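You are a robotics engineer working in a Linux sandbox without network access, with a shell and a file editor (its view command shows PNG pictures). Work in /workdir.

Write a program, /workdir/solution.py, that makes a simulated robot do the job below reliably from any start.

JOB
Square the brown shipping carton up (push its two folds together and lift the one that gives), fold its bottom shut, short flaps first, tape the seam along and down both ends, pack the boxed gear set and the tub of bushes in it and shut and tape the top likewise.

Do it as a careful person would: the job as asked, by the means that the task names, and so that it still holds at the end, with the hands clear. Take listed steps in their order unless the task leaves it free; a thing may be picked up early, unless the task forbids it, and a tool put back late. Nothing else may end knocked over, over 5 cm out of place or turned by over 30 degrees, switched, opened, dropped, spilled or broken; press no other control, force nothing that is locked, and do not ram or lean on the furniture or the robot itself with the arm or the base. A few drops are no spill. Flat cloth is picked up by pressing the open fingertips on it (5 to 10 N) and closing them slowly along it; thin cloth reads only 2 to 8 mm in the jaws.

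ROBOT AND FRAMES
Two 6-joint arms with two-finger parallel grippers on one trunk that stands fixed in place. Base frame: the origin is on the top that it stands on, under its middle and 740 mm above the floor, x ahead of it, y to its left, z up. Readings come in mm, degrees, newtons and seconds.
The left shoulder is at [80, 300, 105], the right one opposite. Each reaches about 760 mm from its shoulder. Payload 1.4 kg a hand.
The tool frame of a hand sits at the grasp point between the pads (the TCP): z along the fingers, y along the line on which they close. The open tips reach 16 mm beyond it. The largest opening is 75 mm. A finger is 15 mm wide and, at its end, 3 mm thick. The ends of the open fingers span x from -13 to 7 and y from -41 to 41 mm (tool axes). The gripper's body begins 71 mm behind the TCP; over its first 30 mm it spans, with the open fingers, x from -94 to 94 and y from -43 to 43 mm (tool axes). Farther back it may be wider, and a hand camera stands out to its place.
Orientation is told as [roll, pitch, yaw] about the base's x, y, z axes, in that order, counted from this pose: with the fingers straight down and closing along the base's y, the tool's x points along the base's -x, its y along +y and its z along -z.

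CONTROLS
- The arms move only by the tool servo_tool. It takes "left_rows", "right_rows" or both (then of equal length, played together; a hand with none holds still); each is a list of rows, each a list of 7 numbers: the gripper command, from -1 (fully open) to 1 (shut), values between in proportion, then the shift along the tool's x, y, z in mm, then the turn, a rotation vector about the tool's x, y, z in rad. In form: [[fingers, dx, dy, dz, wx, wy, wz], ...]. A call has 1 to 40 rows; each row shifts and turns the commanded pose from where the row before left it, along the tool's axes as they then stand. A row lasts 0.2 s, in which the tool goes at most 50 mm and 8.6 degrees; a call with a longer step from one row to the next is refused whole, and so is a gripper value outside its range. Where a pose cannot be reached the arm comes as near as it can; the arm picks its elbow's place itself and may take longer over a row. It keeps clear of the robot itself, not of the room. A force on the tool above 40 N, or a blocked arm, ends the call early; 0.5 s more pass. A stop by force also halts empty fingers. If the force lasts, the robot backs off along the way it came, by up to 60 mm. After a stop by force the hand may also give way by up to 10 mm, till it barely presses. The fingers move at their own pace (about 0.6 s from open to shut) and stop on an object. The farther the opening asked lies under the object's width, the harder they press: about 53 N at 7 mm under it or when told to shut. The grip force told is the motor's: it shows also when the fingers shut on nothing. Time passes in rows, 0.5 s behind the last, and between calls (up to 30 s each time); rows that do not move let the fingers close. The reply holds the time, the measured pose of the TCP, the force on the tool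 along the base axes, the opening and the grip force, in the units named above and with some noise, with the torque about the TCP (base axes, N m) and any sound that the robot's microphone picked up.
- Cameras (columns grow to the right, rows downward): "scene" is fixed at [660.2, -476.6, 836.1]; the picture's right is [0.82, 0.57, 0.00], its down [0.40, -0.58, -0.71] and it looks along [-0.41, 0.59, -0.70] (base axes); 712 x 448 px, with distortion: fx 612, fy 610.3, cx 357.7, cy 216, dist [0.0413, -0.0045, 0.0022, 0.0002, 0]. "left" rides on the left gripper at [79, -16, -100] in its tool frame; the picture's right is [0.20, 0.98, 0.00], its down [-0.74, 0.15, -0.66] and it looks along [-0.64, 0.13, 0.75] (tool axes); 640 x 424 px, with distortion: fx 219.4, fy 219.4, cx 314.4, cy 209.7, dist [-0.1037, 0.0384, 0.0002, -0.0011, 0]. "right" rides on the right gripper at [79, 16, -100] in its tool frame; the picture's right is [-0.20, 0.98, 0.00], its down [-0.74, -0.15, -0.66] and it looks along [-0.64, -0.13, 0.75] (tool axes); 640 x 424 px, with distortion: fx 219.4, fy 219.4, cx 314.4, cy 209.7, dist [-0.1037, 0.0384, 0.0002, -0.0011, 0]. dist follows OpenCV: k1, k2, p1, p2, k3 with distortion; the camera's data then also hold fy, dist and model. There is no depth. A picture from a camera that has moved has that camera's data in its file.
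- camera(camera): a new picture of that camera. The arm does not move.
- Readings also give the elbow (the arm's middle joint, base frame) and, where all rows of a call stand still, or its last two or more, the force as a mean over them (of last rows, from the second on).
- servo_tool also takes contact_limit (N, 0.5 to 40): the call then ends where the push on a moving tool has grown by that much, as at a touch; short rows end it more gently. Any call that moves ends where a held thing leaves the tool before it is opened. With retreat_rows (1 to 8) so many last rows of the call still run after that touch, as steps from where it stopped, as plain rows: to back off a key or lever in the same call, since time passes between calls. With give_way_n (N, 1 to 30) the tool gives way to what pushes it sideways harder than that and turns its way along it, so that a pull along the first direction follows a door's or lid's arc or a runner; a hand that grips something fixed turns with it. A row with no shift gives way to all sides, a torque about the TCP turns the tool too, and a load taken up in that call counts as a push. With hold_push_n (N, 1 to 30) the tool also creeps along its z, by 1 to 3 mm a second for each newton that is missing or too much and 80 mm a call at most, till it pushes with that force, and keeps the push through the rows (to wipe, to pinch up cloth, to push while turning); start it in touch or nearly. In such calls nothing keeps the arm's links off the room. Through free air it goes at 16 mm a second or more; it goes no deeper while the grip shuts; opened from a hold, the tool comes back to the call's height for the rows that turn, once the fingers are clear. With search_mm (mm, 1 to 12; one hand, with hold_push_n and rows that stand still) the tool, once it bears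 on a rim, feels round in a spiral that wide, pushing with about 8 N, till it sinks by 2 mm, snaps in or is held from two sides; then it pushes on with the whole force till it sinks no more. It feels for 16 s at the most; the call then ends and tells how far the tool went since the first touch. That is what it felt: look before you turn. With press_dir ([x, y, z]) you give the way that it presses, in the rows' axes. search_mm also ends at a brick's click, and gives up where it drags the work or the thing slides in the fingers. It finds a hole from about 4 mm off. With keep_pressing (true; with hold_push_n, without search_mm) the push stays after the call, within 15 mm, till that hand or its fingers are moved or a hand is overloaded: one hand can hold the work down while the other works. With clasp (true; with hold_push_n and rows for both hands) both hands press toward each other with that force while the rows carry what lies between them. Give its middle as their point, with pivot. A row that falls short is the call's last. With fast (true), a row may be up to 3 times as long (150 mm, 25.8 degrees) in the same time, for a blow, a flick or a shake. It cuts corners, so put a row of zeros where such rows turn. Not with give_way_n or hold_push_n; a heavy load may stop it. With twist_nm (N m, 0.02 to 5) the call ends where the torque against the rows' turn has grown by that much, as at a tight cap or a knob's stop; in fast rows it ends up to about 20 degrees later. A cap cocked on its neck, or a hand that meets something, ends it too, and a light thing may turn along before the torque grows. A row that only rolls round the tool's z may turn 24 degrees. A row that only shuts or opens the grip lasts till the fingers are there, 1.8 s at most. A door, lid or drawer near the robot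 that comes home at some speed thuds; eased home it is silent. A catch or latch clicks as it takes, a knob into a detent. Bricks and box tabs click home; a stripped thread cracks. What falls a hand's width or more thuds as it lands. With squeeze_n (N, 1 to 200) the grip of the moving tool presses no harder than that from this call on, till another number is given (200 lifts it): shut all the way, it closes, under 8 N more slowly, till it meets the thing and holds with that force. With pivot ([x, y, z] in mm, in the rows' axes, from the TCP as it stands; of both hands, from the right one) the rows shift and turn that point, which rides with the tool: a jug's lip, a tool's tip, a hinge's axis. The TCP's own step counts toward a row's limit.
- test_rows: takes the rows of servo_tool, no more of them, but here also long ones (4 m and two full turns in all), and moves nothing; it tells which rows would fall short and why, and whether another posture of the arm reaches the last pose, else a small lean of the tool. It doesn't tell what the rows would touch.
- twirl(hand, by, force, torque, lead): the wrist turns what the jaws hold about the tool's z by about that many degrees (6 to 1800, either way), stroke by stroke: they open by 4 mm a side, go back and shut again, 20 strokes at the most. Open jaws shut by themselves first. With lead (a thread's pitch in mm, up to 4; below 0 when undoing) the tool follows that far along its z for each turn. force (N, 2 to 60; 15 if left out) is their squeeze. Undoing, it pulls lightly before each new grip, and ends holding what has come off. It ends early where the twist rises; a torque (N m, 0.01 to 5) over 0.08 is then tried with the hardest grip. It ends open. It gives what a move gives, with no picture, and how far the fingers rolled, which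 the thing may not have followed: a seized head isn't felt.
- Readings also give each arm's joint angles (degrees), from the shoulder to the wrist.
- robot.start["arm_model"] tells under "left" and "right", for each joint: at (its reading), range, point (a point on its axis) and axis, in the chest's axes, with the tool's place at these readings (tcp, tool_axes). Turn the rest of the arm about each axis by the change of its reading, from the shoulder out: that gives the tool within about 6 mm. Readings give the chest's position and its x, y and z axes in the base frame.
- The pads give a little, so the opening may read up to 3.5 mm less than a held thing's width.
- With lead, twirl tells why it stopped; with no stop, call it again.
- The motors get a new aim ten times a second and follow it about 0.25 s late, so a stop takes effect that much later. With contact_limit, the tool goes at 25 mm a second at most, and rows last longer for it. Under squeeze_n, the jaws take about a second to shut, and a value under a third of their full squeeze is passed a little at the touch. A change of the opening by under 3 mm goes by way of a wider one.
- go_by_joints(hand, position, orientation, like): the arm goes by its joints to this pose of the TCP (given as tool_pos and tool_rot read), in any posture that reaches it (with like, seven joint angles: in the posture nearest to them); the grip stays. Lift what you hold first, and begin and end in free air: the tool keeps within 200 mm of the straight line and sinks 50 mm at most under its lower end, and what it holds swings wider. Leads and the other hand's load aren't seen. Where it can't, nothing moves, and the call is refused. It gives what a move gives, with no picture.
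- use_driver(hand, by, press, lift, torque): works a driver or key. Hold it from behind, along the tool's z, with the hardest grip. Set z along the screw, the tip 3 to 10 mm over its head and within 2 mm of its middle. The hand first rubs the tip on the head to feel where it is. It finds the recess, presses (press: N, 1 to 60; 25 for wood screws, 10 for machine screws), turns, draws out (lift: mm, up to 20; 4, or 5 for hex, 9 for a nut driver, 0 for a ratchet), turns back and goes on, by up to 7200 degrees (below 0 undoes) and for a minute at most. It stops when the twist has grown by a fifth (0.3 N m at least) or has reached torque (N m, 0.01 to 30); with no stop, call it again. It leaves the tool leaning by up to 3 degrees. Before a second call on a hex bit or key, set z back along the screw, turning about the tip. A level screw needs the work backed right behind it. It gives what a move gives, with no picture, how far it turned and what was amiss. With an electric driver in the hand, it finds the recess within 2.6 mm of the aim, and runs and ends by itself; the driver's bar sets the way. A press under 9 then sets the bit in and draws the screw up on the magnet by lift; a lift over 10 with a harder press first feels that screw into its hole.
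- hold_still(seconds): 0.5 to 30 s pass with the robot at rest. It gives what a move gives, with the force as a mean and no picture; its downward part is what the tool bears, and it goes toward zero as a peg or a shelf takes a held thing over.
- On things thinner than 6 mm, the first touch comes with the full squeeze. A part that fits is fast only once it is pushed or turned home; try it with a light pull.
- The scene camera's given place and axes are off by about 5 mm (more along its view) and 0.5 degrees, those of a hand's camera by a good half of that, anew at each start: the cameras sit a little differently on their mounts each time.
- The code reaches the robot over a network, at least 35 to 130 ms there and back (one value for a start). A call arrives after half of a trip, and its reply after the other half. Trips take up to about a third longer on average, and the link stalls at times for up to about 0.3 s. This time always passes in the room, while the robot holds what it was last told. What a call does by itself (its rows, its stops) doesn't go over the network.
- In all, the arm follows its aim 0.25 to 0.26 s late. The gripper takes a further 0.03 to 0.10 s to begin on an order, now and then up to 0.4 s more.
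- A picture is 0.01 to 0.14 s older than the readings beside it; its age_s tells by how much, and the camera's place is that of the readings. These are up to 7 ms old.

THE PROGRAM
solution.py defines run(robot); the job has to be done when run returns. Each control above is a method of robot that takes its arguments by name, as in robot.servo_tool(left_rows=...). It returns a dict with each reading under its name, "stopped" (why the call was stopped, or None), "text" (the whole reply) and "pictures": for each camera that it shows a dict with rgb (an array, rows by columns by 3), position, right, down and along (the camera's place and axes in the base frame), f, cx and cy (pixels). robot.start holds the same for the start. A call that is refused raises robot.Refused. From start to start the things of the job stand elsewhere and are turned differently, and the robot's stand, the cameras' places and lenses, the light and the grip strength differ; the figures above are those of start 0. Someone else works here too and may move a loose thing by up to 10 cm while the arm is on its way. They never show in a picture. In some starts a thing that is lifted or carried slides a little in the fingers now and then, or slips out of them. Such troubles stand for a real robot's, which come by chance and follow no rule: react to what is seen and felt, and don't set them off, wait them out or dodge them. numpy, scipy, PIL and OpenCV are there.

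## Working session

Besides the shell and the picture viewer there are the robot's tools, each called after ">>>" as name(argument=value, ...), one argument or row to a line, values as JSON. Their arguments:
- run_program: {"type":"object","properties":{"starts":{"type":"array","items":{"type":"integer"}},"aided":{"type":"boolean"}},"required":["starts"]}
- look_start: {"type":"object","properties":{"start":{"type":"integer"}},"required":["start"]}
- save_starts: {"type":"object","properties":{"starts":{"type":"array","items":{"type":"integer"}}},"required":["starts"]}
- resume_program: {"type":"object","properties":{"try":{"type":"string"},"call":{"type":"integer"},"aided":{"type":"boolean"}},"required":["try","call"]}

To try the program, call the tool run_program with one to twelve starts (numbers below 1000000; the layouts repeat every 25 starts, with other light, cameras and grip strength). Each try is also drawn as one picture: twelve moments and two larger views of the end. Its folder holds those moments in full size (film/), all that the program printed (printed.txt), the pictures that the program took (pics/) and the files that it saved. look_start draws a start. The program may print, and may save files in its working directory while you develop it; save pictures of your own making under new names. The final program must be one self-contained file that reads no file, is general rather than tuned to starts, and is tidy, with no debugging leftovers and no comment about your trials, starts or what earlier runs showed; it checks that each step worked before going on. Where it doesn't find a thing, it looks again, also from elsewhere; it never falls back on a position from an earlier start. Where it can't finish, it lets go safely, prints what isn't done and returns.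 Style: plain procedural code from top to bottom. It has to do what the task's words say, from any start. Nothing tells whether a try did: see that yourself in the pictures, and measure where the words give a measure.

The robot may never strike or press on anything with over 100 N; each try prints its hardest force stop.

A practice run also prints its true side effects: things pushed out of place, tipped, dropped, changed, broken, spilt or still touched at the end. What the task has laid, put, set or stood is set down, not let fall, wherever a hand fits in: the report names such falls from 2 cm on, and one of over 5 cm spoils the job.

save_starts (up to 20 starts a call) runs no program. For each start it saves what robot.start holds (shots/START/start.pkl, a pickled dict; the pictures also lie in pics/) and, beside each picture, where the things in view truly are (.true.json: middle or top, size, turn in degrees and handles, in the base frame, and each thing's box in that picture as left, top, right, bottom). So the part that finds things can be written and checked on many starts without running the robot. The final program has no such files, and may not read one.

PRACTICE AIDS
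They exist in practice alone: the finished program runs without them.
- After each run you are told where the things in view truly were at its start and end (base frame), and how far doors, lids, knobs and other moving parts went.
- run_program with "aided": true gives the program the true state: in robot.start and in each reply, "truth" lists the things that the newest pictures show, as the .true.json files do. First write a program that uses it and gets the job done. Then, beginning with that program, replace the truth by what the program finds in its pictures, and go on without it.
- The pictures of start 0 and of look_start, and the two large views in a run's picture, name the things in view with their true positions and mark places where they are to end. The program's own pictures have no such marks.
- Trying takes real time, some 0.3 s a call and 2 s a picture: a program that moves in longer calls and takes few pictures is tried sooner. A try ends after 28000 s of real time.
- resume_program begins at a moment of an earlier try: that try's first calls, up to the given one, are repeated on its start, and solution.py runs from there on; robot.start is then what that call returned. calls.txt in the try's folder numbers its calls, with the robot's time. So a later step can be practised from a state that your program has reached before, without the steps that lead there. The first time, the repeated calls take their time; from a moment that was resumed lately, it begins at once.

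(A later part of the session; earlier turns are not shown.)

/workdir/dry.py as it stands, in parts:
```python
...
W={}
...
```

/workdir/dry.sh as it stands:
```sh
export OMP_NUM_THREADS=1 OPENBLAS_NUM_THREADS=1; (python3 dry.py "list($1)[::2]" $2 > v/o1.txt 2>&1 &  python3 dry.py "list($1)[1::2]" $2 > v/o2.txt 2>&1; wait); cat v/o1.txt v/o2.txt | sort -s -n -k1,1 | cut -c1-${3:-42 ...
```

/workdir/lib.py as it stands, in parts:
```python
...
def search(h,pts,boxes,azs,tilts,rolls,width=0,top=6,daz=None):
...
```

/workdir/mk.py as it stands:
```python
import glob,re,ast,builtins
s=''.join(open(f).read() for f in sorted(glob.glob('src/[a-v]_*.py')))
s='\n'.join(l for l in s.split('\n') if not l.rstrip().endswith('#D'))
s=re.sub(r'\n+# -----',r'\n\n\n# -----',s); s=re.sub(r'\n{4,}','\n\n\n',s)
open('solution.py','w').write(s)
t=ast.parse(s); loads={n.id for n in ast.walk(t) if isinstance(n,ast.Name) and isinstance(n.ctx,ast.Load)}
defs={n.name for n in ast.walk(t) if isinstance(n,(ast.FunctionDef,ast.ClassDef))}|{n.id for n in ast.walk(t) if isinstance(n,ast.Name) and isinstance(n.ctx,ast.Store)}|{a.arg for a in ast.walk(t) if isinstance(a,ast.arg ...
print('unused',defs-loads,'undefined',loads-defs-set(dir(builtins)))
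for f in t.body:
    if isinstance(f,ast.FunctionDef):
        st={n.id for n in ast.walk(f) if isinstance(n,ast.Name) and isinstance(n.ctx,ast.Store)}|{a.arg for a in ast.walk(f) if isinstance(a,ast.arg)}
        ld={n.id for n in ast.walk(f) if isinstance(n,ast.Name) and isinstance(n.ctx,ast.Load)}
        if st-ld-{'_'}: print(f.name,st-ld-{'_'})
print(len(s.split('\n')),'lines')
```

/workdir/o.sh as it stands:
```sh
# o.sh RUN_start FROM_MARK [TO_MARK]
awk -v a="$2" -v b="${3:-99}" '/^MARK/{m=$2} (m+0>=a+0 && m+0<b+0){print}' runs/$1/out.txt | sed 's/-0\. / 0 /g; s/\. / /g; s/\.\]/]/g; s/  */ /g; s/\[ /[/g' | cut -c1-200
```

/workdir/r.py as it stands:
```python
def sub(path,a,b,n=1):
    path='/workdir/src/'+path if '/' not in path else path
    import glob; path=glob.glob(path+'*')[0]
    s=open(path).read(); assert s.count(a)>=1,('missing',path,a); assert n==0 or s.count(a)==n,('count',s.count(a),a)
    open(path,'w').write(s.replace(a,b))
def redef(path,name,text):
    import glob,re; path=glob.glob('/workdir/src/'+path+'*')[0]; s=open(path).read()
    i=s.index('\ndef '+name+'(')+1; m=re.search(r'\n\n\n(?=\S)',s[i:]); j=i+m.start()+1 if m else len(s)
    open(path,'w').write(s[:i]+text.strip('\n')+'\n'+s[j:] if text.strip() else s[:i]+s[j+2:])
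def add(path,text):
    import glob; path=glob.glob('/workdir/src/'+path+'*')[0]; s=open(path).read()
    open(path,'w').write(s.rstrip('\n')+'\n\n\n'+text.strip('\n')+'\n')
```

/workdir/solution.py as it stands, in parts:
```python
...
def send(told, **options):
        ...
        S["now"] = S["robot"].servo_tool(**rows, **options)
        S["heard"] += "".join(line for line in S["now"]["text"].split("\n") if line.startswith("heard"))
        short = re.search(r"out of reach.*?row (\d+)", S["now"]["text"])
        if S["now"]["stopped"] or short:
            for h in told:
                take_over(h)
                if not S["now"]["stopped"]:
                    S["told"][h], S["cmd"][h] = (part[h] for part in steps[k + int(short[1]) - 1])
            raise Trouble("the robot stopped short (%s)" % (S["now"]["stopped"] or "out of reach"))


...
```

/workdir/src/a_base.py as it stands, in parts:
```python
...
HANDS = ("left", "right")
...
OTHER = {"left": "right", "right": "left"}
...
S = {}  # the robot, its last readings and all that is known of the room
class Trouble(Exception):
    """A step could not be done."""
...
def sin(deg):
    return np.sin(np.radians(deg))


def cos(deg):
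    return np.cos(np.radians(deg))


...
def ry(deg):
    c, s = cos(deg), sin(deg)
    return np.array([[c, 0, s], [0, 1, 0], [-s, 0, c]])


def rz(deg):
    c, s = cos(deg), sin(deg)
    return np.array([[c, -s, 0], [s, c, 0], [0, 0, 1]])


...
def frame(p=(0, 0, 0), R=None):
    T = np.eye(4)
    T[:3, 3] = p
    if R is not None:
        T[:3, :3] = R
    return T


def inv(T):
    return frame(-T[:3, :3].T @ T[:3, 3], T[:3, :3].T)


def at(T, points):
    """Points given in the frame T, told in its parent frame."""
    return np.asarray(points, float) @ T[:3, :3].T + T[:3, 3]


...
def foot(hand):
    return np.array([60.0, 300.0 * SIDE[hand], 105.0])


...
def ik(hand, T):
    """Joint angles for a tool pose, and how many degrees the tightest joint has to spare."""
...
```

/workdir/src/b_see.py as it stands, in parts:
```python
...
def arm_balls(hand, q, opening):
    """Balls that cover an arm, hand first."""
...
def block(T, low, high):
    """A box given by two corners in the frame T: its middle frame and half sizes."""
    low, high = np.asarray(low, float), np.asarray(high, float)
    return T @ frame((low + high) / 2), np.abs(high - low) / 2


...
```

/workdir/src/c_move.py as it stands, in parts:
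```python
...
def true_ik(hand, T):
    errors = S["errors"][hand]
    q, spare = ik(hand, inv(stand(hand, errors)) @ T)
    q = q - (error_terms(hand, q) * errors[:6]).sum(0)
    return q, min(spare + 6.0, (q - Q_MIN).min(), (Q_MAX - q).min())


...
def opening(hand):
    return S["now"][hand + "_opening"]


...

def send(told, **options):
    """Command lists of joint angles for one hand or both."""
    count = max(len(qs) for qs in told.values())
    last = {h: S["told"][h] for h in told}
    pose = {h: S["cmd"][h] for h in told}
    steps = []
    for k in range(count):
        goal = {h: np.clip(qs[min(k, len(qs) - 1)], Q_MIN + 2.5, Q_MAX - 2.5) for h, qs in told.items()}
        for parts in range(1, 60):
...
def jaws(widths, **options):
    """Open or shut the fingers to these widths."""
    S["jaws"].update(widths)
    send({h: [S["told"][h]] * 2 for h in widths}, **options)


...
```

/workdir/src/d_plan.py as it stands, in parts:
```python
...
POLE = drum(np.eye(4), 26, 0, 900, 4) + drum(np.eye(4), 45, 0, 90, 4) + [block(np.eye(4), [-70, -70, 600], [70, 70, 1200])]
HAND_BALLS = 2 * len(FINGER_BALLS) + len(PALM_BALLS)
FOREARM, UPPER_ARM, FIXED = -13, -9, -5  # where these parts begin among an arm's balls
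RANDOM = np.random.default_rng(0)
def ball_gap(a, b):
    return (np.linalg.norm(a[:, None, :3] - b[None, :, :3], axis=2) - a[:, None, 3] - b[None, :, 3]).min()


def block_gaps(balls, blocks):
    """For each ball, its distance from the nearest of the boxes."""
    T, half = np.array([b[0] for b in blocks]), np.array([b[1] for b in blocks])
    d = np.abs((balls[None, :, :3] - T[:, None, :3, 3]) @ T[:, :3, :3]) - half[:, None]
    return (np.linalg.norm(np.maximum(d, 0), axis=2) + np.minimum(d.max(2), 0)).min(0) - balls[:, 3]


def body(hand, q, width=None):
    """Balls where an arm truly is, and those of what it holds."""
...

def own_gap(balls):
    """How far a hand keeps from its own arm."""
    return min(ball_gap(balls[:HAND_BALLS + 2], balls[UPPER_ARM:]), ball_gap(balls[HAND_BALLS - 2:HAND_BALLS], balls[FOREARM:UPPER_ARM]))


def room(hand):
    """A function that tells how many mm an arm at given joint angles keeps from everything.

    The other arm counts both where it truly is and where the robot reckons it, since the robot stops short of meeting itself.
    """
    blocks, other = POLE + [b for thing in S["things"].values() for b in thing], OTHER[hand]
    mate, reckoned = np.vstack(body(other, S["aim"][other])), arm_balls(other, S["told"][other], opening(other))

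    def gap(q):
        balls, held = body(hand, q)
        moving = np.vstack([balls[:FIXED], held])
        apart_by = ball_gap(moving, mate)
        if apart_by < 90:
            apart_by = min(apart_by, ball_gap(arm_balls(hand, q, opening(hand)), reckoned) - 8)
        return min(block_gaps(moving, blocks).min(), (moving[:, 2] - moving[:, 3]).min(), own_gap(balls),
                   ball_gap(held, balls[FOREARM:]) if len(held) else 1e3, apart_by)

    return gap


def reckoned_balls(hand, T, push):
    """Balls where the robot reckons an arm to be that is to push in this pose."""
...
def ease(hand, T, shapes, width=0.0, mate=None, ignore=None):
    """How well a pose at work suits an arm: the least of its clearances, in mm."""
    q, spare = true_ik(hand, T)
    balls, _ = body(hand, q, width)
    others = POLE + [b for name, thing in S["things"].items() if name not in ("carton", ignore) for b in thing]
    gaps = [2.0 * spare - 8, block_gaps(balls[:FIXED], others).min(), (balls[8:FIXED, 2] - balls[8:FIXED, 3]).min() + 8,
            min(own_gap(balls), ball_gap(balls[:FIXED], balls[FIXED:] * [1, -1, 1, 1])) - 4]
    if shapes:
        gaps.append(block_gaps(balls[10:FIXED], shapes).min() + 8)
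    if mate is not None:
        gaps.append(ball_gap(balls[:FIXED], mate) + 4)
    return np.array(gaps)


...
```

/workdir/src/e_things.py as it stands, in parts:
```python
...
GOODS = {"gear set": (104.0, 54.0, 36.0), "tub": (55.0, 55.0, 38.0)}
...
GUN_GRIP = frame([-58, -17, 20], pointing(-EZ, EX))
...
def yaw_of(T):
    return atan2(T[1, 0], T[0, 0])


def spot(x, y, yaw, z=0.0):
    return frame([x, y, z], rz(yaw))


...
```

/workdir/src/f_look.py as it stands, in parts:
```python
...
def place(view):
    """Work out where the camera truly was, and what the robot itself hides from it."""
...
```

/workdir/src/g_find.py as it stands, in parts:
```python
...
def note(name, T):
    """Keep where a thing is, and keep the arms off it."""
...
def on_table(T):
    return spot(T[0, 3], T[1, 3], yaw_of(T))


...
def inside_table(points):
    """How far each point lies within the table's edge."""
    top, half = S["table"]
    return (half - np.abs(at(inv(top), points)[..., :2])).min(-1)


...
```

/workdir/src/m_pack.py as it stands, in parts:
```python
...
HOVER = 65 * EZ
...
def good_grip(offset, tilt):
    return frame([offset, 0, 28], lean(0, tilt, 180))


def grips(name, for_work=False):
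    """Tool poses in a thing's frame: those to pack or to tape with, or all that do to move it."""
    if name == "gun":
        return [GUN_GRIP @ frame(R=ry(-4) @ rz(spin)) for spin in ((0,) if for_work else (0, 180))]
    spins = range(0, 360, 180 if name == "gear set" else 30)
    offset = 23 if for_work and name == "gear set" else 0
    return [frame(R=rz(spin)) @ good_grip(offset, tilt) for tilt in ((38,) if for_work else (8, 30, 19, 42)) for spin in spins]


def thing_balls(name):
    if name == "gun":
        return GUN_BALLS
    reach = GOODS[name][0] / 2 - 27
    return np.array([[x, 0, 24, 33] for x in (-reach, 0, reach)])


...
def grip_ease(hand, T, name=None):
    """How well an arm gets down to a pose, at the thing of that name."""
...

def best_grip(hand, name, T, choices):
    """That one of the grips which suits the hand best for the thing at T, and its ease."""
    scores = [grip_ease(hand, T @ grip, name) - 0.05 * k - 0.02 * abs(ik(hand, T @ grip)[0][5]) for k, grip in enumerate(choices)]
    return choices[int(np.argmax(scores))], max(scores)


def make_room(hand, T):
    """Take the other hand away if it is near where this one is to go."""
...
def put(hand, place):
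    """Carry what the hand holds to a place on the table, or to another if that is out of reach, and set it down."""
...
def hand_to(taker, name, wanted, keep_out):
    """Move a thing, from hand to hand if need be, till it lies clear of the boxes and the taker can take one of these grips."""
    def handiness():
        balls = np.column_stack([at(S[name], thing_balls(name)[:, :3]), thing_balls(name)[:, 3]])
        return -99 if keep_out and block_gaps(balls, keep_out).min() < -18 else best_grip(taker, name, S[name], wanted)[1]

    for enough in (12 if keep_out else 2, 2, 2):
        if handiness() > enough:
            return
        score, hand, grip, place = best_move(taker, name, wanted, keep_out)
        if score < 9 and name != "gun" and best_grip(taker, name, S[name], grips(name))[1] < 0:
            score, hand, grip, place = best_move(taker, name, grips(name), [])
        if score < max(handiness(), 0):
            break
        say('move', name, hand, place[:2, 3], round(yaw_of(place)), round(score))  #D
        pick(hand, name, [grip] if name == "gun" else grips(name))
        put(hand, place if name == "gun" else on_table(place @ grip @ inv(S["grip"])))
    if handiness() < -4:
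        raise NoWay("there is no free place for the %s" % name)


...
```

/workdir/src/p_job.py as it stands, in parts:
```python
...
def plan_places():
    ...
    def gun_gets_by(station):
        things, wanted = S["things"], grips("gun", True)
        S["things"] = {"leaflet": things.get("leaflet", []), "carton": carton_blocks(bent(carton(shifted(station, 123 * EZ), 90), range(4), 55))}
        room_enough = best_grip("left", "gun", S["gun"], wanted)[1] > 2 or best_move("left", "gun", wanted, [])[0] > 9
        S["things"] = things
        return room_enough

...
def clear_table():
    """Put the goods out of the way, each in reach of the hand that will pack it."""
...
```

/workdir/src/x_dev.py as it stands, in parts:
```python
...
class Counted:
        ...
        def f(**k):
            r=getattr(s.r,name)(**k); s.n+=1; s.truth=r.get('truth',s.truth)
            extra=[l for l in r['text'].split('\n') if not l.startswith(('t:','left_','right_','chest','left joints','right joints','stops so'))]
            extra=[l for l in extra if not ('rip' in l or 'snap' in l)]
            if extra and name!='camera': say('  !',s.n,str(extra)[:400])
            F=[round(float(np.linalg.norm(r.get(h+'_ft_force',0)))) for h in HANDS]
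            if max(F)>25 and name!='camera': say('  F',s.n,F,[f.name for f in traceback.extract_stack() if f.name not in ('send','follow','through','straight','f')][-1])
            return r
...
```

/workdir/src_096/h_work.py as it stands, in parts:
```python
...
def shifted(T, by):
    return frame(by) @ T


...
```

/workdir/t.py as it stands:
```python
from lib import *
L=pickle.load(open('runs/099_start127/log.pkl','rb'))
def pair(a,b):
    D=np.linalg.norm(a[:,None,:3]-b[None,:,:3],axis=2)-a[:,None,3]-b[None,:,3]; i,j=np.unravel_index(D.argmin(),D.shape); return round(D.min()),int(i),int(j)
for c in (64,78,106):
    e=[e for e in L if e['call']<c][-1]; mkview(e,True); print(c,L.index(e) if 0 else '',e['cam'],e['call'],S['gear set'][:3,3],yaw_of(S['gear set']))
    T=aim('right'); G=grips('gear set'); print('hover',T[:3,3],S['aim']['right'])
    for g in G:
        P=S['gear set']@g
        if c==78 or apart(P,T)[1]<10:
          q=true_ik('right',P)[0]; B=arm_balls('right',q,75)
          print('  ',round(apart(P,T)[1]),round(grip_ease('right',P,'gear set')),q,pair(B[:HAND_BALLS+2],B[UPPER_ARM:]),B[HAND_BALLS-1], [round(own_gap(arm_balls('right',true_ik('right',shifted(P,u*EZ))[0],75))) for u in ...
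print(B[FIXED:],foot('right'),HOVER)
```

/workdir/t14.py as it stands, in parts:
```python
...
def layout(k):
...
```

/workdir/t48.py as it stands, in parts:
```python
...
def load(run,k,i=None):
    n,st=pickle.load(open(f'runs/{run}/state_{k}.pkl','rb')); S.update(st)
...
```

```bash
cd /workdir; sed -n 275,340p src/m_pack.py; sh o.sh 099_start106 7 8 | head -40; sh o.sh 099_start107 4 5 | head -42
```

```text
    pick(hand, name, wanted)


# ---------------------------------------------------------------- packing

def reaching(hand, T):
    """The pose, leaned away from the shoulder as far as the wrist needs to bend and to clear the carton."""
    axis, middle = unit(np.cross(T[:3, 3] - foot(hand), EZ)), T[:3, 3] + 50 * EZ
    for angle in np.radians(np.arange(0, 46, 2)):
        P = frame(middle, turn(axis * angle)) @ frame(-middle) @ T
        q, spare = true_ik(hand, P)
        if spare > 5 and block_gaps(body(hand, q)[0][HAND_BALLS:FIXED], S["things"]["carton"]).min() > 0:
            break
    return P


def lower_in(hand, end):
    """Set one of the goods down at one end of the open carton."""
    def upright(x, z, skew):
        return spot(*seam[:2, 3], yaw_of(seam) + end, FLOOR) @ spot(x, 0, skew, z) @ good_grip(0, 38)

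    def inside(x, z):
        return reaching(hand, upright(x, z, handy))

    way = [(48, 205), (52, 153), (62, 135), (62, 85), (56, 50)]
    seam = seam_frame(observe(hands=[OTHER[hand]]))
    handy = min((0, -5, 5, -10, 10, -14, 14), key=lambda skew: max(abs(ik(hand, upright(*way[0], skew))[0][5]), 108))
    make_room(hand, inside(*way[0]))
    travel(hand, inside(*way[0]), margin=20, pace=0.7)
    settle(hand, within=2.5)
    check_hold(hand)
    for point in way[1:] + [(56, 8)]:
        straight({hand: inside(*point)}, 9)
    show(hand)  #D
    straight({hand: inside(56, -3)}, 3)
    show(hand); tell()  #D
    jaws({hand: 70.0})
    empty(hand)
    for point in way[::-1]:
        straight({hand: inside(*point)}, 14)


def is_packed(hand, name, end):
    """Look into the carton for the colour of one of the goods: first at its own end, then all over."""
    seam = seam_frame(S["box"])
    points = at(spot(*seam[:2, 3], yaw_of(seam) + end), lattice(np.arange(95, -96, -5), np.arange(-60, 61, 5), FLOOR + GOODS[name][2]))
    make_room(hand, tip_at(points.mean(0) + 220 * EZ, lean(-45 * SIDE[hand], 30, 0)))
    for part in (points[:500:13], points[::23], points[-500::13]):
        watch(hand, part, 82)
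        area = 25 * (evidence(shaded(take(hand), S["things"]["carton"]), "cool" if name == "tub" else "paper", points) > 0.3).sum()
        say('packed', name, area)  #D
        if area > (400 if name == "tub" else 1200):
            return True
    return False


def pack(name, end):
    hand = S["packer"][name]
    if name not in S["fetched"] or not is_packed(hand, name, end):
        bring_carton(S["nest"], 30, 9)
        fetch(hand, name, grips(name, True))
        S["fetched"].append(name)
        lower_in(hand, end)
        if not is_packed(hand, name, end):
            raise Trouble("the %s is not seen in the carton" % name)
    S["things"].pop(name, None)
MARK 7 call 479 t 984.4
find tub [439.2 220.7] 0 [4.2 -4.3 0 ] 0.48 0.6
hold tub 53.2
 V 0.76 [245 100 50] yaw -137 a 93 [90 90 90 90 -2 -1 1 -1] | err [11 4 -1] 0.9 0.4 [0 0 0 0 -3 -1 0 -2]
hold tub 53.2
 503 1021.9 l aim [206 59 44] d [-8.8 -7.2 9.4] push [2.9 1.7 -0.7] 53.2 
 504 1023.2 l aim [208 54 34] d [-9.6 -2.8 9.3] push [2.5 0.7 -0.9] 52.9 
 T [234 96 51] rpy [180 0 -138] a 92.4 [90 90 90 90 1 0 1 1]
 ! 505 ["left hand out of reach, approached as far as the arm can: row 1 (row 1: the arm can't take that pose from this posture; short by 0.0 mm and 3.0 degrees)"]
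EXC Trouble('the robot stopped short (out of reach)') attempt:2613 > pack:2416 > lower_in:2390 > jaws:428 > send:371
hold tub 70.0
ANCHOR left [0.2 2.3 -1.5 2.2 -0.6 0 ]
find tub [515 370.4] 0 [0 0 0] 0.16 0.0
find tub [360 150.4] 0 [0 0 0] 0.11 0.0
find tub [207.4 48.2] 0 [2.4 -1.8 0 ] 0.22 0.5
find tub [207.4 48.2] 0 [2.4 -1.8 0 ] 0.22 0.5
find tub [325 340] 0 [0 0 0] 0.16 0.0
find tub [95 380] 0 [0 0 0] 0.11 0.0
find tub [290 355] 0 [0 0 0] 0.22 0.0
find tub [90 -395] 0 [0 0 0] 0.1 0.0
EXC Trouble('the tub is not to be seen') attempt:2613 > let_go:2605 > seek:1211
 V 0.72 [243 100 50] yaw -137 a 93 [90 90 90 90 0 0 -1 3] | err [9 4 -1] 1.2 0.8 [0 0 0 0 -1 0 -2 2]
packed tub 2050
MARK 4 call 252 t 550.4
find gun [209.5 534.3] -172 [4.1 0.7 0 ] 0.91 0.7
hold gun 21.6
grip [-2 2 4] 0.95 [3.3 0.8 -0.7 0 -2 0.5] 0.63 [-59.2 -17.8 18.9] -2.0
 G centre [22 -9 29] handle [-71 -29 26] torques [-28 50 -105 -8 -6 -0]
hold gun 21.6
grip [-4 -2 2] 1.22 [0 1.9 2.3 0.2 -0.3 0.2] 0.55 [-54.1 -18.9 19.8] -2.3
 G centre [-2 7 37] handle [-96 -9 37] torques [69 -6 37 2 -23 -7]
 V 0.92 [249 94 121] yaw 43 a 88 [90 88 49 52 0 2 2 -1] | err [15 -3 -2] 1.7 -0.1 [-3 -1 -5 -1 0 2 0 0]
holder 52 48
 V 0.87 [249 93 121] yaw 43 a 88 [90 90 90 90 0 2 2 -1] | err [15 -4 -2] 1.6 0.1 [-3 0 0 1 0 2 0 0]
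roll -137 -53.0 3 [-137 0 -48] [0.9 -0.9 -0.9] 
roll -121 -53.0 3 [-122 0 -52] [0.6 0.7 0.1] 
roll -121 -53.0 3 [-116 2 -57] [3 4.9 0.7] 
roll -119 -9 3 [-113 4 -12] [5.3 3.1 -0.4] heard: rip
 T [238 98 124] rpy [0 1 46] a 87.7 [93 91 90 90 0 0 2 -0]
roll -119 3 3 [-115 0 2] [3.5 -1.7 -3.4] 
roll -119 23.0 3 [-113 0 20] [1.9 -1.2 -2.4] 
roll -94 19.0 3 [-88 -1 19] [0.8 -0.5 -1.5] 
roll -94 12.0 3 [-86 2 10] [2.3 -1.8 -9.6] heard: snap, rip
roll -87 80 8.0 [-86 0 82] [1.2 -0.9 -2.3] heard: rip
hold gun 21.6
grip [-2 -2 2] 0.91 [3.1 0.5 0.9 0 -1.1 0.5] 0.68 [-59.2 -17.5 21.2] -3.1
 G centre [23 -10 29] handle [-70 -31 29] torques [-34 73 6 -18 3 -3]
hold gun 21.6
 V 0 [252 94 121] yaw 44 a 87 [90 90 90 90 0 2 2 -1] | err [16 -4 -2] 1.9 -0.4 [-3 0 37 37 0 2 2 -2]
tape s [nan nan nan nan -52 -48 -41 -38 -41 -43 -41 -50 -47 -47 -55 -45 -17] 0
tape l [-5 -3 -4 -4 -4 -4 -3 -3 -5 -4 -2 -2 -2 -2 -32 -32 -12] 3
tape r [4 0 -1 0 -2 -35 -3 -2 -2 -3 -3 -2 -2 -3 -2 -3 -8] 0
 V 0 [252 94 121] yaw 44 a 88 [90 90 90 90 0 2 2 -1] | err [16 -4 -2] 1.9 -0.2 [-3 0 37 37 0 2 2 -2]
tape s [nan nan nan nan -52 -48 -40 -38 -41 -43 -41 -50 -47 -47 -54 -45 -17] 0
tape l [-5 -3 -4 -5 -4 -5 -3 -3 -5 -4 -2 -2 -2 -3 -30 -32 -12] 3
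tape r [5 0 -1 0 -2 -33 -2 -2 -2 -3 -3 -2 -2 -3 -2 -2 -7] 0
tape s [-3 -15 -54 -52 -53 -48 -37 -36 -41 -40 -45 -49 -46 -59 -50 -44 -16] 0
tape l [nan nan 1 0 0 0 0 0 0 -1 -1 0 0 -21 -35 -26 -17] 0
tape r [-6 -3 0 -1 0 -1 0 0 -1 0 -1 0 0 -1 0 -1 -2] 0
EXC Trouble('the tape does not lie along the seam and down both ends') attempt:2613 > tape:2558
 V 0.87 [252 94 121] yaw 44 a 88 [94 88 51 52 0 3 2 0] | err [15 -4 -2] 2.1 0.0 [1 -1 -2 -2 0 3 1 0]
easiest left 26 [-80 57 -60]
easiest right 28 [90 57 -135]
slack 4.6
 on [-18 -16 17] [9 1 20]
```

```bash
cd /workdir; grep -n "own_gap" src/*.py dry.py | cut -c1-200; grep -n "class " src/a_base.py; cat > e1.py <<'E'
from r import *
redef('d_','own_gap','''
def own_gap(balls):
    """How far a hand keeps from its own arm."""
    return min(ball_gap(balls[:HAND_BALLS + 2], balls[UPPER_ARM:]), ball_gap(balls[HAND_BALLS - 2:HAND_BALLS], balls[FOREARM:UPPER_ARM]))
''')
redef('d_','room','''
def room(hand):
    """A function that tells how many mm an arm at given joint angles keeps from everything.

    The arms count both where they truly are and where the robot reckons them, since it stops short of meeting itself.
    """
    blocks, other = POLE + [b for thing in S["things"].values() for b in thing], OTHER[hand]
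    mate, reckoned_mate = np.vstack(body(other, S["aim"][other])), arm_balls(other, S["told"][other], opening(other))

    def gap(q):
        balls, held = body(hand, q)
        moving = np.vstack([balls[:FIXED], held])
        itself = min(own_gap(balls), ball_gap(moving, mate))
        if itself < 70:
            reckoned = arm_balls(hand, q, opening(hand))
            itself = min(itself, own_gap(reckoned), ball_gap(reckoned, reckoned_mate) - 8)
        return min(block_gaps(moving, blocks).min(), (moving[:, 2] - moving[:, 3]).min(), itself,
                   ball_gap(held, balls[FOREARM:]) if len(held) else 1e3)

    return gap
''')
sub('d_','''    others = POLE + [b for name, thing in S["things"].items() if name not in ("carton", ignore) for b in thing]
''','''    others = POLE + [b for name, thing in S["things"].items() if name not in ("carton", ignore) for b in thing]
    itself = min(own_gap(balls), ball_gap(balls[:FIXED], balls[FIXED:] * [1, -1, 1, 1]))
    if itself < 50:
        itself = min(itself, 2 * own_gap(arm_balls(hand, q, width)) - 8)
''')
sub('d_','''(balls[8:FIXED, 2] - balls[8:FIXED, 3]).min() + 8,
            min(own_gap(balls), ball_gap(balls[:FIXED], balls[FIXED:] * [1, -1, 1, 1])) - 4]''','''(balls[8:FIXED, 2] - balls[8:FIXED, 3]).min() + 8, itself - 4]''')
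redef('m_','best_grip','''
def best_grip(hand, name, T, choices):
    """That one of the grips which suits the hand best for the thing at T, or after a failure one of the best, and its ease."""
    scores = [grip_ease(hand, T @ grip, name) - 0.05 * k - 0.02 * abs(ik(hand, T @ grip)[0][5]) for k, grip in enumerate(choices)]
    k = int(np.argmax(scores + S["failures"] * RANDOM.uniform(0, 3, len(scores))))
    return choices[k], scores[k]
''')
sub('c_','''        short = re.search(r"out of reach.*?row (\\d+)", S["now"]["text"])
''','''        short = moving and re.search(r"out of reach.*?row (\\d+)", S["now"]["text"])
''')
sub('c_','''def send(told, **options):''','''def send(told, moving=True, **options):''')
sub('c_','''    send({h: [S["told"][h]] * 2 for h in widths}, **options)''','''    send({h: [S["told"][h]] * 2 for h in widths}, moving=False, **options)''')
E
python3 e1.py; python3 t.py | cut -c1-60
cat > fz.py <<'E'
# fuzz: goods moved by up to 10 cm just before they are picked
import sys; A=sys.argv[1:]; sys.argv=sys.argv[:1]
from dry import *
import dry
rg=np.random.default_rng(int(A[0])); ERRS=sorted(glob.glob('runs/09[89]_*/state_1.pkl'))
_send=lib.send
def send2(told,**o):
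    for h in told:
        for q in told[h]:
            g=own_gap(arm_balls(h,np.array(q),S['jaws'][h]))
            if g<3 and o.get('moving',True) and g<own_gap(arm_balls(h,S['told'][h],S['jaws'][h])): raise Trouble('self %d'%g)
    _send(told,**o)
def follow2(paths,*a,**k):
    was={h:S['aim'][h] for h in paths}
    try: _follow(paths,*a,**k)
    except Trouble: S['aim'].update(was); raise
_follow=lib.follow; lib.follow=follow2
lib.send=send2; _find=lib.find; M={}
def find2(v,n,*a):
    if n==M['name'] and not M.get('done'):
        for _ in range(40):
            ang=rg.uniform(0,360); d=rg.uniform(50,100); P=shifted(S[n],d*np.array([cos(ang),sin(ang),0]))
            balls=np.column_stack([at(P,thing_balls(n)[:,:3]),thing_balls(n)[:,3]])
            if block_gaps(balls,POLE+[block(frame(foot(h)),[-45,-105,-105],[45,105,100]) for h in HANDS]+[b for o,t in S['things'].items() if o!=n for b in t]).min()>0 and inside_table(P[:3,3])>40:
                M['done']=P[:2,3]; return P
    return _find(v,n,*a)
lib.find=find2
t0=time.time(); n=0; bad=0
for it in range(200):
    if time.time()-t0>float(A[1]): break
    k=int(rg.integers(25)); layout(k); f=ERRS[rg.integers(len(ERRS))]; S['errors'].update(pickle.load(open(f,'rb'))[1]['errors']); W.clear(); S['stage']=1
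    M.clear(); M['name']=['gear set','tub'][rg.integers(2)]; msgs=[]
    for S['failures'] in range(3):
        try: clear_table(); break
        except Trouble as e: msgs.append(f'{e} '+'>'.join(f.name for f in traceback.extract_tb(sys.exc_info()[2])[2:5]))
    n+=1
    if msgs: print(k,f[5:17],M,len(msgs),msgs[0],'|',msgs[-1],flush=True)
print('n',n)
E
export OMP_NUM_THREADS=1 OPENBLAS_NUM_THREADS=1; nproc; (timeout 200 python3 fz.py 1 110 > v/o1.txt 2>&1 & timeout 200 python3 fz.py 2 110 > v/o2.txt 2>&1; wait); cat v/o1.txt v/o2.txt
```

```text
src/d_plan.py:33:def own_gap(balls):
src/d_plan.py:52:        return min(block_gaps(moving, blocks).min(), (moving[:, 2] - moving[:, 3]).min(), own_gap(balls),
src/d_plan.py:159:            min(own_gap(balls), ball_gap(balls[:FIXED], balls[FIXED:] * [1, -1, 1, 1])) - 4]
dry.py:19:            flag('own'+h[0],own_gap(B[h]),-2); b=body(h,np.array(q[h]))[0][:FIXED]
24:class Trouble(Exception):
28:class NoWay(Trouble):
64  scene 60 [ 223.2 -176.9    0. ] 54.09850581957152
hover [ 223.4 -176.6   93. ] [ 34.4 -21.7 129.2  59.8   4.7 
   0 -7 [ 34.6 -18.5 142.2  43.3   4.6 -19.2] (2, 31, 5) [ 1
78  scene 77 [ 222.8 -177.7    0. ] 56.67487809216514
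hover [ 223.  -177.5   93.1] [ 29.9 -31.9 136.8  52.8  11.3 
   22 2 [ 37.5  -8.1 133.9  51.7   1.  -19.8] (24, 31, 5) [ 
   180 -99 [ 33.5 -12.6 137.5  67.8  -4.8 155.9] (35, 19, 5)
   0 -17 [ 30.2 -29.1 150.5  36.1  11.2 -24. ] (-3, 31, 5) [
   180 -99 [ 39.3   8.  121.   84.9 -10.2 163.5] (71, 7, 7) 
   11 -3 [ 34.4 -18.6 142.2  43.6   5.5 -21.9] (5, 31, 5) [ 
   180 -99 [ 36.8  -2.2 129.2  76.1  -8.  159.9] (52, 19, 5)
   12 -34 [ 24.  -40.6 159.4  28.6  19.5 -26. ] (7, 31, 5) [
   180 -99 [ 41.3  19.1 112.4  94.6 -11.8 166.9] (74, 1, 7) 
106  scene 105 [ 221.9 -177.8    0. ] 57.082237622832736
hover [ 222.2 -177.5   93.1] [ 30.  -32.  136.9  53.   11.5 
   0 -17 [ 30.2 -29.3 150.5  36.3  11.4 -24.3] (-3, 31, 5) [
[[  55.  -302.9  151.    38. ]
 [  77.3 -289.9  105.    45. ]
 [  60.  -300.    45.    42. ]
 [  60.  -225.    35.    48. ]
 [  60.  -375.    35.    48. ]] [  60. -300.  105.] [ 0.  0.
1
Traceback (most recent call last):
  File "/workdir/fz.py", line 34, in <module>
    try: clear_table(); break
         ~~~~~~~~~~~^^
  File "<string>", line 44, in clear_table
  File "<string>", line 268, in hand_to
  File "<string>", line 149, in pick
  File "<string>", line 130, in hover_over
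  File "/workdir/fz.py", line 20, in find2
    if n==M['name'] and not M.get('done'):
                            ~~~~~^^^^^^^^
ValueError: The truth value of an array with more than one element is ambiguous. Use a.any() or a.all()
Traceback (most recent call last):
  File "/workdir/fz.py", line 34, in <module>
    try: clear_table(); break
         ~~~~~~~~~~~^^
  File "<string>", line 44, in clear_table
  File "<string>", line 268, in hand_to
  File "<string>", line 149, in pick
  File "<string>", line 130, in hover_over
  File "/workdir/fz.py", line 20, in find2
    if n==M['name'] and not M.get('done'):
                            ~~~~~^^^^^^^^
ValueError: The truth value of an array with more than one element is ambiguous. Use a.any() or a.all()
```

```bash
cd /workdir; sed -i "s/and not M.get('done')/and 'done' not in M/" fz.py; export OMP_NUM_THREADS=1 OPENBLAS_NUM_THREADS=1; (timeout 200 python3 fz.py 1 100 > v/o1.txt 2>&1 & timeout 200 python3 fz.py 2 100 > v/o2.txt 2>&1; wait); cat v/o1.txt v/o2.txt
```

```text
23 099_start109 {'name': 'tub'} 3 there is no free place for the tub hand_to | there is no free place for the tub hand_to
22 099_start128 {'name': 'gear set'} 3 there is no free place for the gear set hand_to | there is no free place for the gear set hand_to
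n 41
22 098_start101 {'name': 'tub'} 3 there is no free place for the gear set hand_to | there is no free place for the gear set hand_to
22 098_start118 {'name': 'gear set'} 3 there is no free place for the gear set hand_to | there is no free place for the gear set hand_to
22 099_start135 {'name': 'gear set'} 3 there is no free place for the gear set hand_to | there is no free place for the gear set hand_to
n 40
```

```bash
cd /workdir; cat > t.py <<'E'
import sys; A=sys.argv[1:]; sys.argv=sys.argv[:1]
from dry import *
lib.say=lambda *a:print('     ',*a) if a[0] in('move','places') else 0
for k,f in ((22,'099_start128'),(22,'098_start101'),(22,'098_start118'),(22,'099_start135'),(23,'099_start109')):
    layout(k); S['errors'].update(pickle.load(open(f'runs/{f}/state_1.pkl','rb'))[1]['errors']); S['stage']=1
    print(k,f)
    for n in GOODS:
        print('  ',n,S[n][:2,3],round(yaw_of(S[n])))
        for h in HANDS:
            g,e=best_grip(h,n,S[n],grips(n))
            if e>-90:
                P=S[n]@g; q=true_ik(h,P)[0]
                print('     ',h,round(e),[i for i,x in enumerate(grips(n)) if np.allclose(x,g)],ease(h,P,S['things']['carton'],75.,ignore=n),ease(h,shifted(P,HOVER),S['things']['carton'],75.,ignore=n),round(own_gap(arm_balls(h,q,75))),round(own_gap(body(h,q,75)[0])))
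    try: clear_table()
    except Trouble as e: print('   FAIL',e)
E
python3 t.py
```

```text
22 099_start128
   gear set [215. 217.] 154
      left -9 [1] [ 64.  65.  57.  -9. 113.] [ 39.  96. 122.  26. 154.] 1 3
   tub [  4. 124.] 0
      left 13 [6] [62. 14. 57. 18. 79.] [ 29.  16. 122.  43. 136.] 22 22
      right 5 [41] [94.  8. 50.  9. 40.] [ 83.   8. 114.  40. 105.] 166 168
      places [202. 146.] 200
      move tub left [340. 460.] 135 19
   FAIL there is no free place for the gear set
22 098_start101
   gear set [215. 217.] 154
      left -24 [1] [ 63.  65.  59. -24. 114.] [ 31.  96. 123.  29. 155.] -6 6
   tub [  4. 124.] 0
      left 6 [31] [53.  8. 57. 16. 67.] [ 37.  10. 122.  50. 126.] 19 20
      right 4 [41] [97.  7. 42. 11. 32.] [ 77.   8. 107.  38.  97.] 168 167
      places [202. 146.] 200
   FAIL there is no free place for the gear set
22 098_start118
   gear set [215. 217.] 154
      left -17 [1] [ 64.  65.  59. -17. 114.] [ 32.  96. 124.  30. 156.] -3 7
   tub [  4. 124.] 0
      left 10 [6] [54. 13. 58. 12. 80.] [ 22.  15. 123.  46. 137.] 12 25
      right 6 [41] [94.  9. 45. 11. 35.] [ 79.  10. 110.  38. 100.] 169 168
      places [202. 146.] 200
      move tub left [340. 460.] 135 16
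   FAIL there is no free place for the gear set
22 099_start135
   gear set [215. 217.] 154
      left -8 [1] [ 63.  65.  57.  -8. 113.] [ 39.  96. 122.  26. 154.] 2 2
   tub [  4. 124.] 0
      left 14 [6] [61. 15. 56. 19. 79.] [ 29.  17. 121.  44. 135.] 23 23
      right 4 [41] [102.   7.  45.  11.  35.] [ 77.   8. 110.  38. 100.] 164 168
      places [202. 146.] 200
      move tub left [340. 460.] 135 20
   FAIL there is no free place for the gear set
23 099_start109
   gear set [179. 118.] 98
      left 28 [1] [72. 43. 56. 42. 72.] [ 40.  70. 121.  60. 127.] 36 46
      right 27 [2] [112.  49.  59.  67.  64.] [ 84.  74. 124.  78. 129.] 149 149
   tub [ 55. 149.] 0
      left -17 [10] [ 54.  22.  56. -15.  82.] [ 30.  36. 121.  25. 133.] -2 7
      right -6 [27] [79. -3. 62. -1. 88.] [ 51.  -5. 127.  19. 150.] 133 133
      places [250.  92.] 210
      move gear set left [380. 320.] 150 27
   FAIL there is no free place for the tub
```

```bash
cd /workdir; grep -n "^GOODS" src/*.py; cat > t.py <<'E'
import sys; A=sys.argv[1:]; sys.argv=sys.argv[:1]
from dry import *
for k,f in ((22,'098_start101'),(22,'099_start135'),(23,'099_start109'),(23,'098_start111')):
    layout(k); S['errors'].update(pickle.load(open(f'runs/{f}/state_1.pkl','rb'))[1]['errors']); S['stage']=1
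    print(k,f)
    if k==22:
      for off in (-22,0,22):
        print('  gear off',off,[(t,round(max(grip_ease('left',S['gear set']@frame(R=rz(s))@good_grip(off,t),'gear set') for s in (0,180)))) for t in (-16,-8,0,8,19,30)])
    for h in HANDS:
        print('  tub',h,[(t,max((round(grip_ease(h,S['tub']@frame(R=rz(s))@good_grip(0,t),'tub')),s) for s in range(0,360,10))) for t in (-16,-8,0,8,19,30,42)])
E
python3 t.py
```

```text
src/e_things.py:8:GOODS = {"gear set": (104.0, 54.0, 36.0), "tub": (55.0, 55.0, 38.0)}
22 098_start101
  gear off -22 [(-16, 10), (-8, 2), (0, -18), (8, -57), (19, -99), (30, -87)]
  gear off 0 [(-16, 10), (-8, 20), (0, 15), (8, -24), (19, -69), (30, -75)]
  gear off 22 [(-16, 9), (-8, 20), (0, 28), (8, 14), (19, -28), (30, -43)]
  tub left [(-16, (9, 190)), (-8, (9, 190)), (0, (10, 190)), (8, (8, 190)), (19, (18, 280)), (30, (2, 280)), (42, (-14, 200))]
  tub right [(-16, (6, 340)), (-8, (6, 350)), (0, (-10, 350)), (8, (-26, 350)), (19, (-29, 170)), (30, (-9, 180)), (42, (7, 160))]
22 099_start135
  gear off -22 [(-16, 18), (-8, 13), (0, -11), (8, -45), (19, -80), (30, -74)]
  gear off 0 [(-16, 18), (-8, 28), (0, 15), (8, -8), (19, -44), (30, -51)]
  gear off 22 [(-16, 15), (-8, 26), (0, 28), (8, 18), (19, -3), (30, -17)]
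  tub left [(-16, (20, 170)), (-8, (18, 170)), (0, (17, 170)), (8, (15, 180)), (19, (20, 280)), (30, (16, 280)), (42, (11, 330))]
  tub right [(-16, (7, 340)), (-8, (5, 350)), (0, (-10, 350)), (8, (-27, 350)), (19, (-30, 180)), (30, (-10, 180)), (42, (7, 150))]
23 099_start109
  tub left [(-16, (1, 290)), (-8, (5, 290)), (0, (3, 280)), (8, (-2, 290)), (19, (-13, 290)), (30, (-26, 290)), (42, (-38, 280))]
  tub right [(-16, (-18, 330)), (-8, (-18, 330)), (0, (-19, 330)), (8, (-17, 210)), (19, (-5, 100)), (30, (1, 110)), (42, (0, 110))]
23 098_start111
  tub left [(-16, (-7, 270)), (-8, (-3, 280)), (0, (-2, 290)), (8, (-10, 290)), (19, (-24, 300)), (30, (-22, 290)), (42, (-41, 300))]
  tub right [(-16, (-15, 330)), (-8, (-16, 330)), (0, (-17, 330)), (8, (-17, 210)), (19, (-3, 100)), (30, (3, 110)), (42, (3, 110))]
```

```bash
cd /workdir; cat > e1.py <<'E'
from r import *
sub('m_','''    spins = range(0, 360, 180 if name == "gear set" else 30)''','''    spins = range(0, 360, 180 if name == "gear set" else 30 if for_work else 10)''')
sub('m_','(8, 30, 19, 42))','(8, 30, 19, -5, 42))')
sub('m_','- 0.05 * k -','- k / len(choices) -')
E
python3 e1.py; sed -i 's/k=int(rg.integers(25)); layout/k=int(rg.choice(eval(A[2]) if A[2:] else 25)); layout/; s/^    n+=1/    n+=1; dt=time.process_time()-t1; dt>12 and print(k,"slow",round(dt))/; s/^    M.clear();/    t1=time.process_time(); M.clear();/' fz.py; export OMP_NUM_THREADS=1 OPENBLAS_NUM_THREADS=1; (timeout 200 python3 fz.py 1 100 "[22,23,22,23,4,5,6,12,15,24]" > v/o1.txt 2>&1 & timeout 200 python3 fz.py 3 100 > v/o2.txt 2>&1; wait); cat v/o1.txt v/o2.txt
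```

```text
4 099_start124 {'name': 'gear set', 'done': array([173., 256.])} 3 self 2 hand_to>pick>straight | there is no free place for the gear set hand_to
12 099_start128 {'name': 'gear set', 'done': array([ 46., 105.])} 3 self 1 hand_to>pick>straight | there is no free place for the gear set hand_to
22 099_start111 {'name': 'tub', 'done': array([ 50., 162.])} 1 self 0 hand_to>pick>straight | self 0 hand_to>pick>straight
24 slow 17
24 099_start111 {'name': 'gear set', 'done': array([ 24., 140.])} 3 self 0 hand_to>pick>straight | there is no free place for the gear set hand_to
n 14
12 slow 18
12 098_start118 {'name': 'gear set', 'done': array([ 29., 132.])} 3 self 0 hand_to>pick>straight | there is no free place for the gear set hand_to
n 24
```

```bash
cd /workdir; cat > t.py <<'E'
import sys; A=sys.argv[1:]; sys.argv=sys.argv[:1]
from dry import *
for k,f,p in ((4,'099_start124',(173,256)),(12,'099_start128',(46,105)),(24,'099_start111',(24,140)),(12,'098_start118',(29,132)),(2,'099_start127',(222,-178))):
    layout(k); S['errors'].update(pickle.load(open(f'runs/{f}/state_1.pkl','rb'))[1]['errors']); S['stage']=1
    note('gear set',spot(*p,yaw_of(S['gear set']))); print(k,f,p,round(yaw_of(S['gear set'])),'tub',S['tub'][:2,3])
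    for h in HANDS:
      for off in (-24,0,24):
        print('  ',h,off,[(t,round(max(grip_ease(h,S['gear set']@frame(R=rz(s))@good_grip(off,t),'gear set') for s in (0,180)))) for t in (-16,-5,8,19,30,42,54)])
E
python3 t.py
```

```text
4 099_start124 (173, 256) -2 tub [193. 109.]
   left -24 [(-16, -11), (-5, -18), (8, -33), (19, -28), (30, -42), (42, -61), (54, -99)]
   left 0 [(-16, 12), (-5, -6), (8, -40), (19, -49), (30, -40), (42, -62), (54, -72)]
   left 24 [(-16, 20), (-5, 14), (8, -25), (19, -48), (30, -47), (42, -75), (54, -99)]
   right -24 [(-16, -99), (-5, -99), (8, -99), (19, -99), (30, -99), (42, -99), (54, -99)]
   right 0 [(-16, -99), (-5, -99), (8, -99), (19, -99), (30, -99), (42, -99), (54, -99)]
   right 24 [(-16, -99), (-5, -99), (8, -99), (19, -99), (30, -99), (42, -99), (54, -99)]
12 099_start128 (46, 105) 80 tub [209. 165.]
   left -24 [(-16, -31), (-5, -26), (8, -25), (19, -64), (30, -71), (42, -94), (54, -99)]
   left 0 [(-16, -39), (-5, -29), (8, -19), (19, -16), (30, -50), (42, -98), (54, -99)]
   left 24 [(-16, -36), (-5, -34), (8, -29), (19, -9), (30, -42), (42, -97), (54, -99)]
   right -24 [(-16, -99), (-5, -27), (8, -29), (19, -19), (30, -31), (42, -31), (54, -41)]
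   right 0 [(-16, -99), (-5, -99), (8, -26), (19, -28), (30, -27), (42, -29), (54, -30)]
   right 24 [(-16, -99), (-5, -99), (8, -8), (19, -19), (30, -27), (42, -33), (54, -34)]
24 099_start111 (24, 140) 148 tub [222. 138.]
   left -24 [(-16, -59), (-5, -55), (8, -49), (19, -71), (30, -71), (42, -66), (54, -99)]
   left 0 [(-16, -51), (-5, -58), (8, -65), (19, -61), (30, -66), (42, -67), (54, -99)]
   left 24 [(-16, -27), (-5, -31), (8, -36), (19, -42), (30, -48), (42, -52), (54, -59)]
   right -24 [(-16, -12), (-5, -99), (8, -22), (19, -4), (30, 0), (42, 2), (54, 2)]
   right 0 [(-16, -8), (-5, -12), (8, -36), (19, -16), (30, -8), (42, -8), (54, -7)]
   right 24 [(-16, 0), (-5, -6), (8, -44), (19, -30), (30, -13), (42, -13), (54, -14)]
12 098_start118 (29, 132) 80 tub [209. 165.]
   left -24 [(-16, -46), (-5, -25), (8, -65), (19, -99), (30, -99), (42, -99), (54, -99)]
   left 0 [(-16, -46), (-5, -44), (8, -28), (19, -76), (30, -87), (42, -99), (54, -99)]
   left 24 [(-16, -51), (-5, -43), (8, -34), (19, -29), (30, -47), (42, -75), (54, -85)]
   right -24 [(-16, -99), (-5, -99), (8, -23), (19, -28), (30, -33), (42, -42), (54, -39)]
   right 0 [(-16, -99), (-5, -99), (8, -18), (19, -24), (30, -30), (42, -45), (54, -46)]
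   right 24 [(-16, -99), (-5, -99), (8, -33), (19, -18), (30, -24), (42, -32), (54, -43)]
2 099_start127 (222, -178) 55 tub [ 159. -111.]
   left -24 [(-16, -99), (-5, -99), (8, -99), (19, 6), (30, 7), (42, 7), (54, 8)]
   left 0 [(-16, 1), (-5, -99), (8, -99), (19, -99), (30, 11), (42, 9), (54, 6)]
   left 24 [(-16, 7), (-5, 2), (8, -99), (19, -99), (30, 24), (42, 20), (54, 14)]
   right -24 [(-16, 3), (-5, 10), (8, -3), (19, -40), (30, -48), (42, -63), (54, -71)]
   right 0 [(-16, 2), (-5, 2), (8, 2), (19, -7), (30, -22), (42, -39), (54, -43)]
   right 24 [(-16, 7), (-5, 7), (8, 5), (19, 4), (30, 3), (42, -3), (54, -6)]
```

```bash
cd /workdir; grep -n "on_table" src/*.py | cut -c1-170; cat > e1.py <<'E'
from r import *
redef('m_','grips','''
def grips(name, for_work=False):
    """Tool poses in a thing's frame: those to pack or to tape with, or all that do to move it."""
    if name == "gun":
        return [GUN_GRIP @ frame(R=ry(-4) @ rz(spin)) for spin in ((0,) if for_work else (0, 180))]
    spins = range(0, 360, 180 if name == "gear set" else 30 if for_work else 10)
    offsets = (0,) if name == "tub" else (23,) if for_work else (0, 23, -23)
    tilts = (38,) if for_work else (8, 30, 19, -5, 42)
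    return [frame(R=rz(spin)) @ good_grip(offset, tilt) for offset in offsets for tilt in tilts for spin in spins]
''')
sub('m_','- k / len(choices) -','- 4 * k / max(len(choices), 20) -')
sub('m_','''put(hand, place if name == "gun" else on_table(place @ grip @ inv(S["grip"])))''','''put(hand, spot(*place[:2, 3], yaw_of(place @ grip @ inv(S["first grip"]))))''')
E
python3 e1.py; grep -n "def on_table" -A4 src/*.py; grep -n "def spot" -A3 src/*.py;  grep -n "def yaw_of" -A3 src/*.py; export OMP_NUM_THREADS=1 OPENBLAS_NUM_THREADS=1; timeout 200 python3 fz.py 1 50 "[22,23,22,23,4,5,6,12,15,24]"
```

```text
src/g_find.py:135:def on_table(T):
src/g_find.py:178:    middle = on_table(flat["T"])
src/g_find.py:271:    here, flat = on_table(box["T"]), box["angle"] < 10
src/m_pack.py:269:        put(hand, place if name == "gun" else on_table(place @ grip @ inv(S["grip"])))
src/g_find.py:135:def on_table(T):
src/g_find.py-136-    return spot(T[0, 3], T[1, 3], yaw_of(T))
src/g_find.py-137-
src/g_find.py-138-
src/g_find.py-139-def slot_darkness(views, middle):
src/e_things.py:59:def spot(x, y, yaw, z=0.0):
src/e_things.py-60-    return frame([x, y, z], rz(yaw))
src/e_things.py-61-
src/e_things.py-62-
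src/e_things.py:55:def yaw_of(T):
src/e_things.py-56-    return atan2(T[1, 0], T[0, 0])
src/e_things.py-57-
src/e_things.py-58-
22 099_start111 {'name': 'tub', 'done': array([ 50., 162.])} 3 self 1 hand_to>pick>straight | there is no free place for the tub hand_to
n 10
```

```bash
cd /workdir; python3 - <<'E'
from r import *
sub('c_','''r"out of reach.*?row (\\d+)"''','''r".*out of reach.*?row (\\d+).*"''')
sub('c_','''(S["now"]["stopped"] or "out of reach")''','''(S["now"]["stopped"] or short[0])''')
E
ERR=099_start109 sh dry.sh "[22,23,2,17]" 7 300;  ERR=098_start112 sh dry.sh "[22,6,21,14]" 7 300; python3 mk.py; cp solution.py final_100.py; wc solution.py
```

```text
2 t 21  4:bring_gun:polel=1
17 t 24  
22 t 40  
23 t 44  4:bring_gun:polel=-1
6 t 40  4:bring_gun:polel=-8
14 t 22  4:bring_gun:polel=-5
21 t 17  4:bring_gun:polel=-2
22 t 46  
unused {'_', 'run'} undefined {'why'}
2613 lines
  2612  16510 118739 solution.py
```

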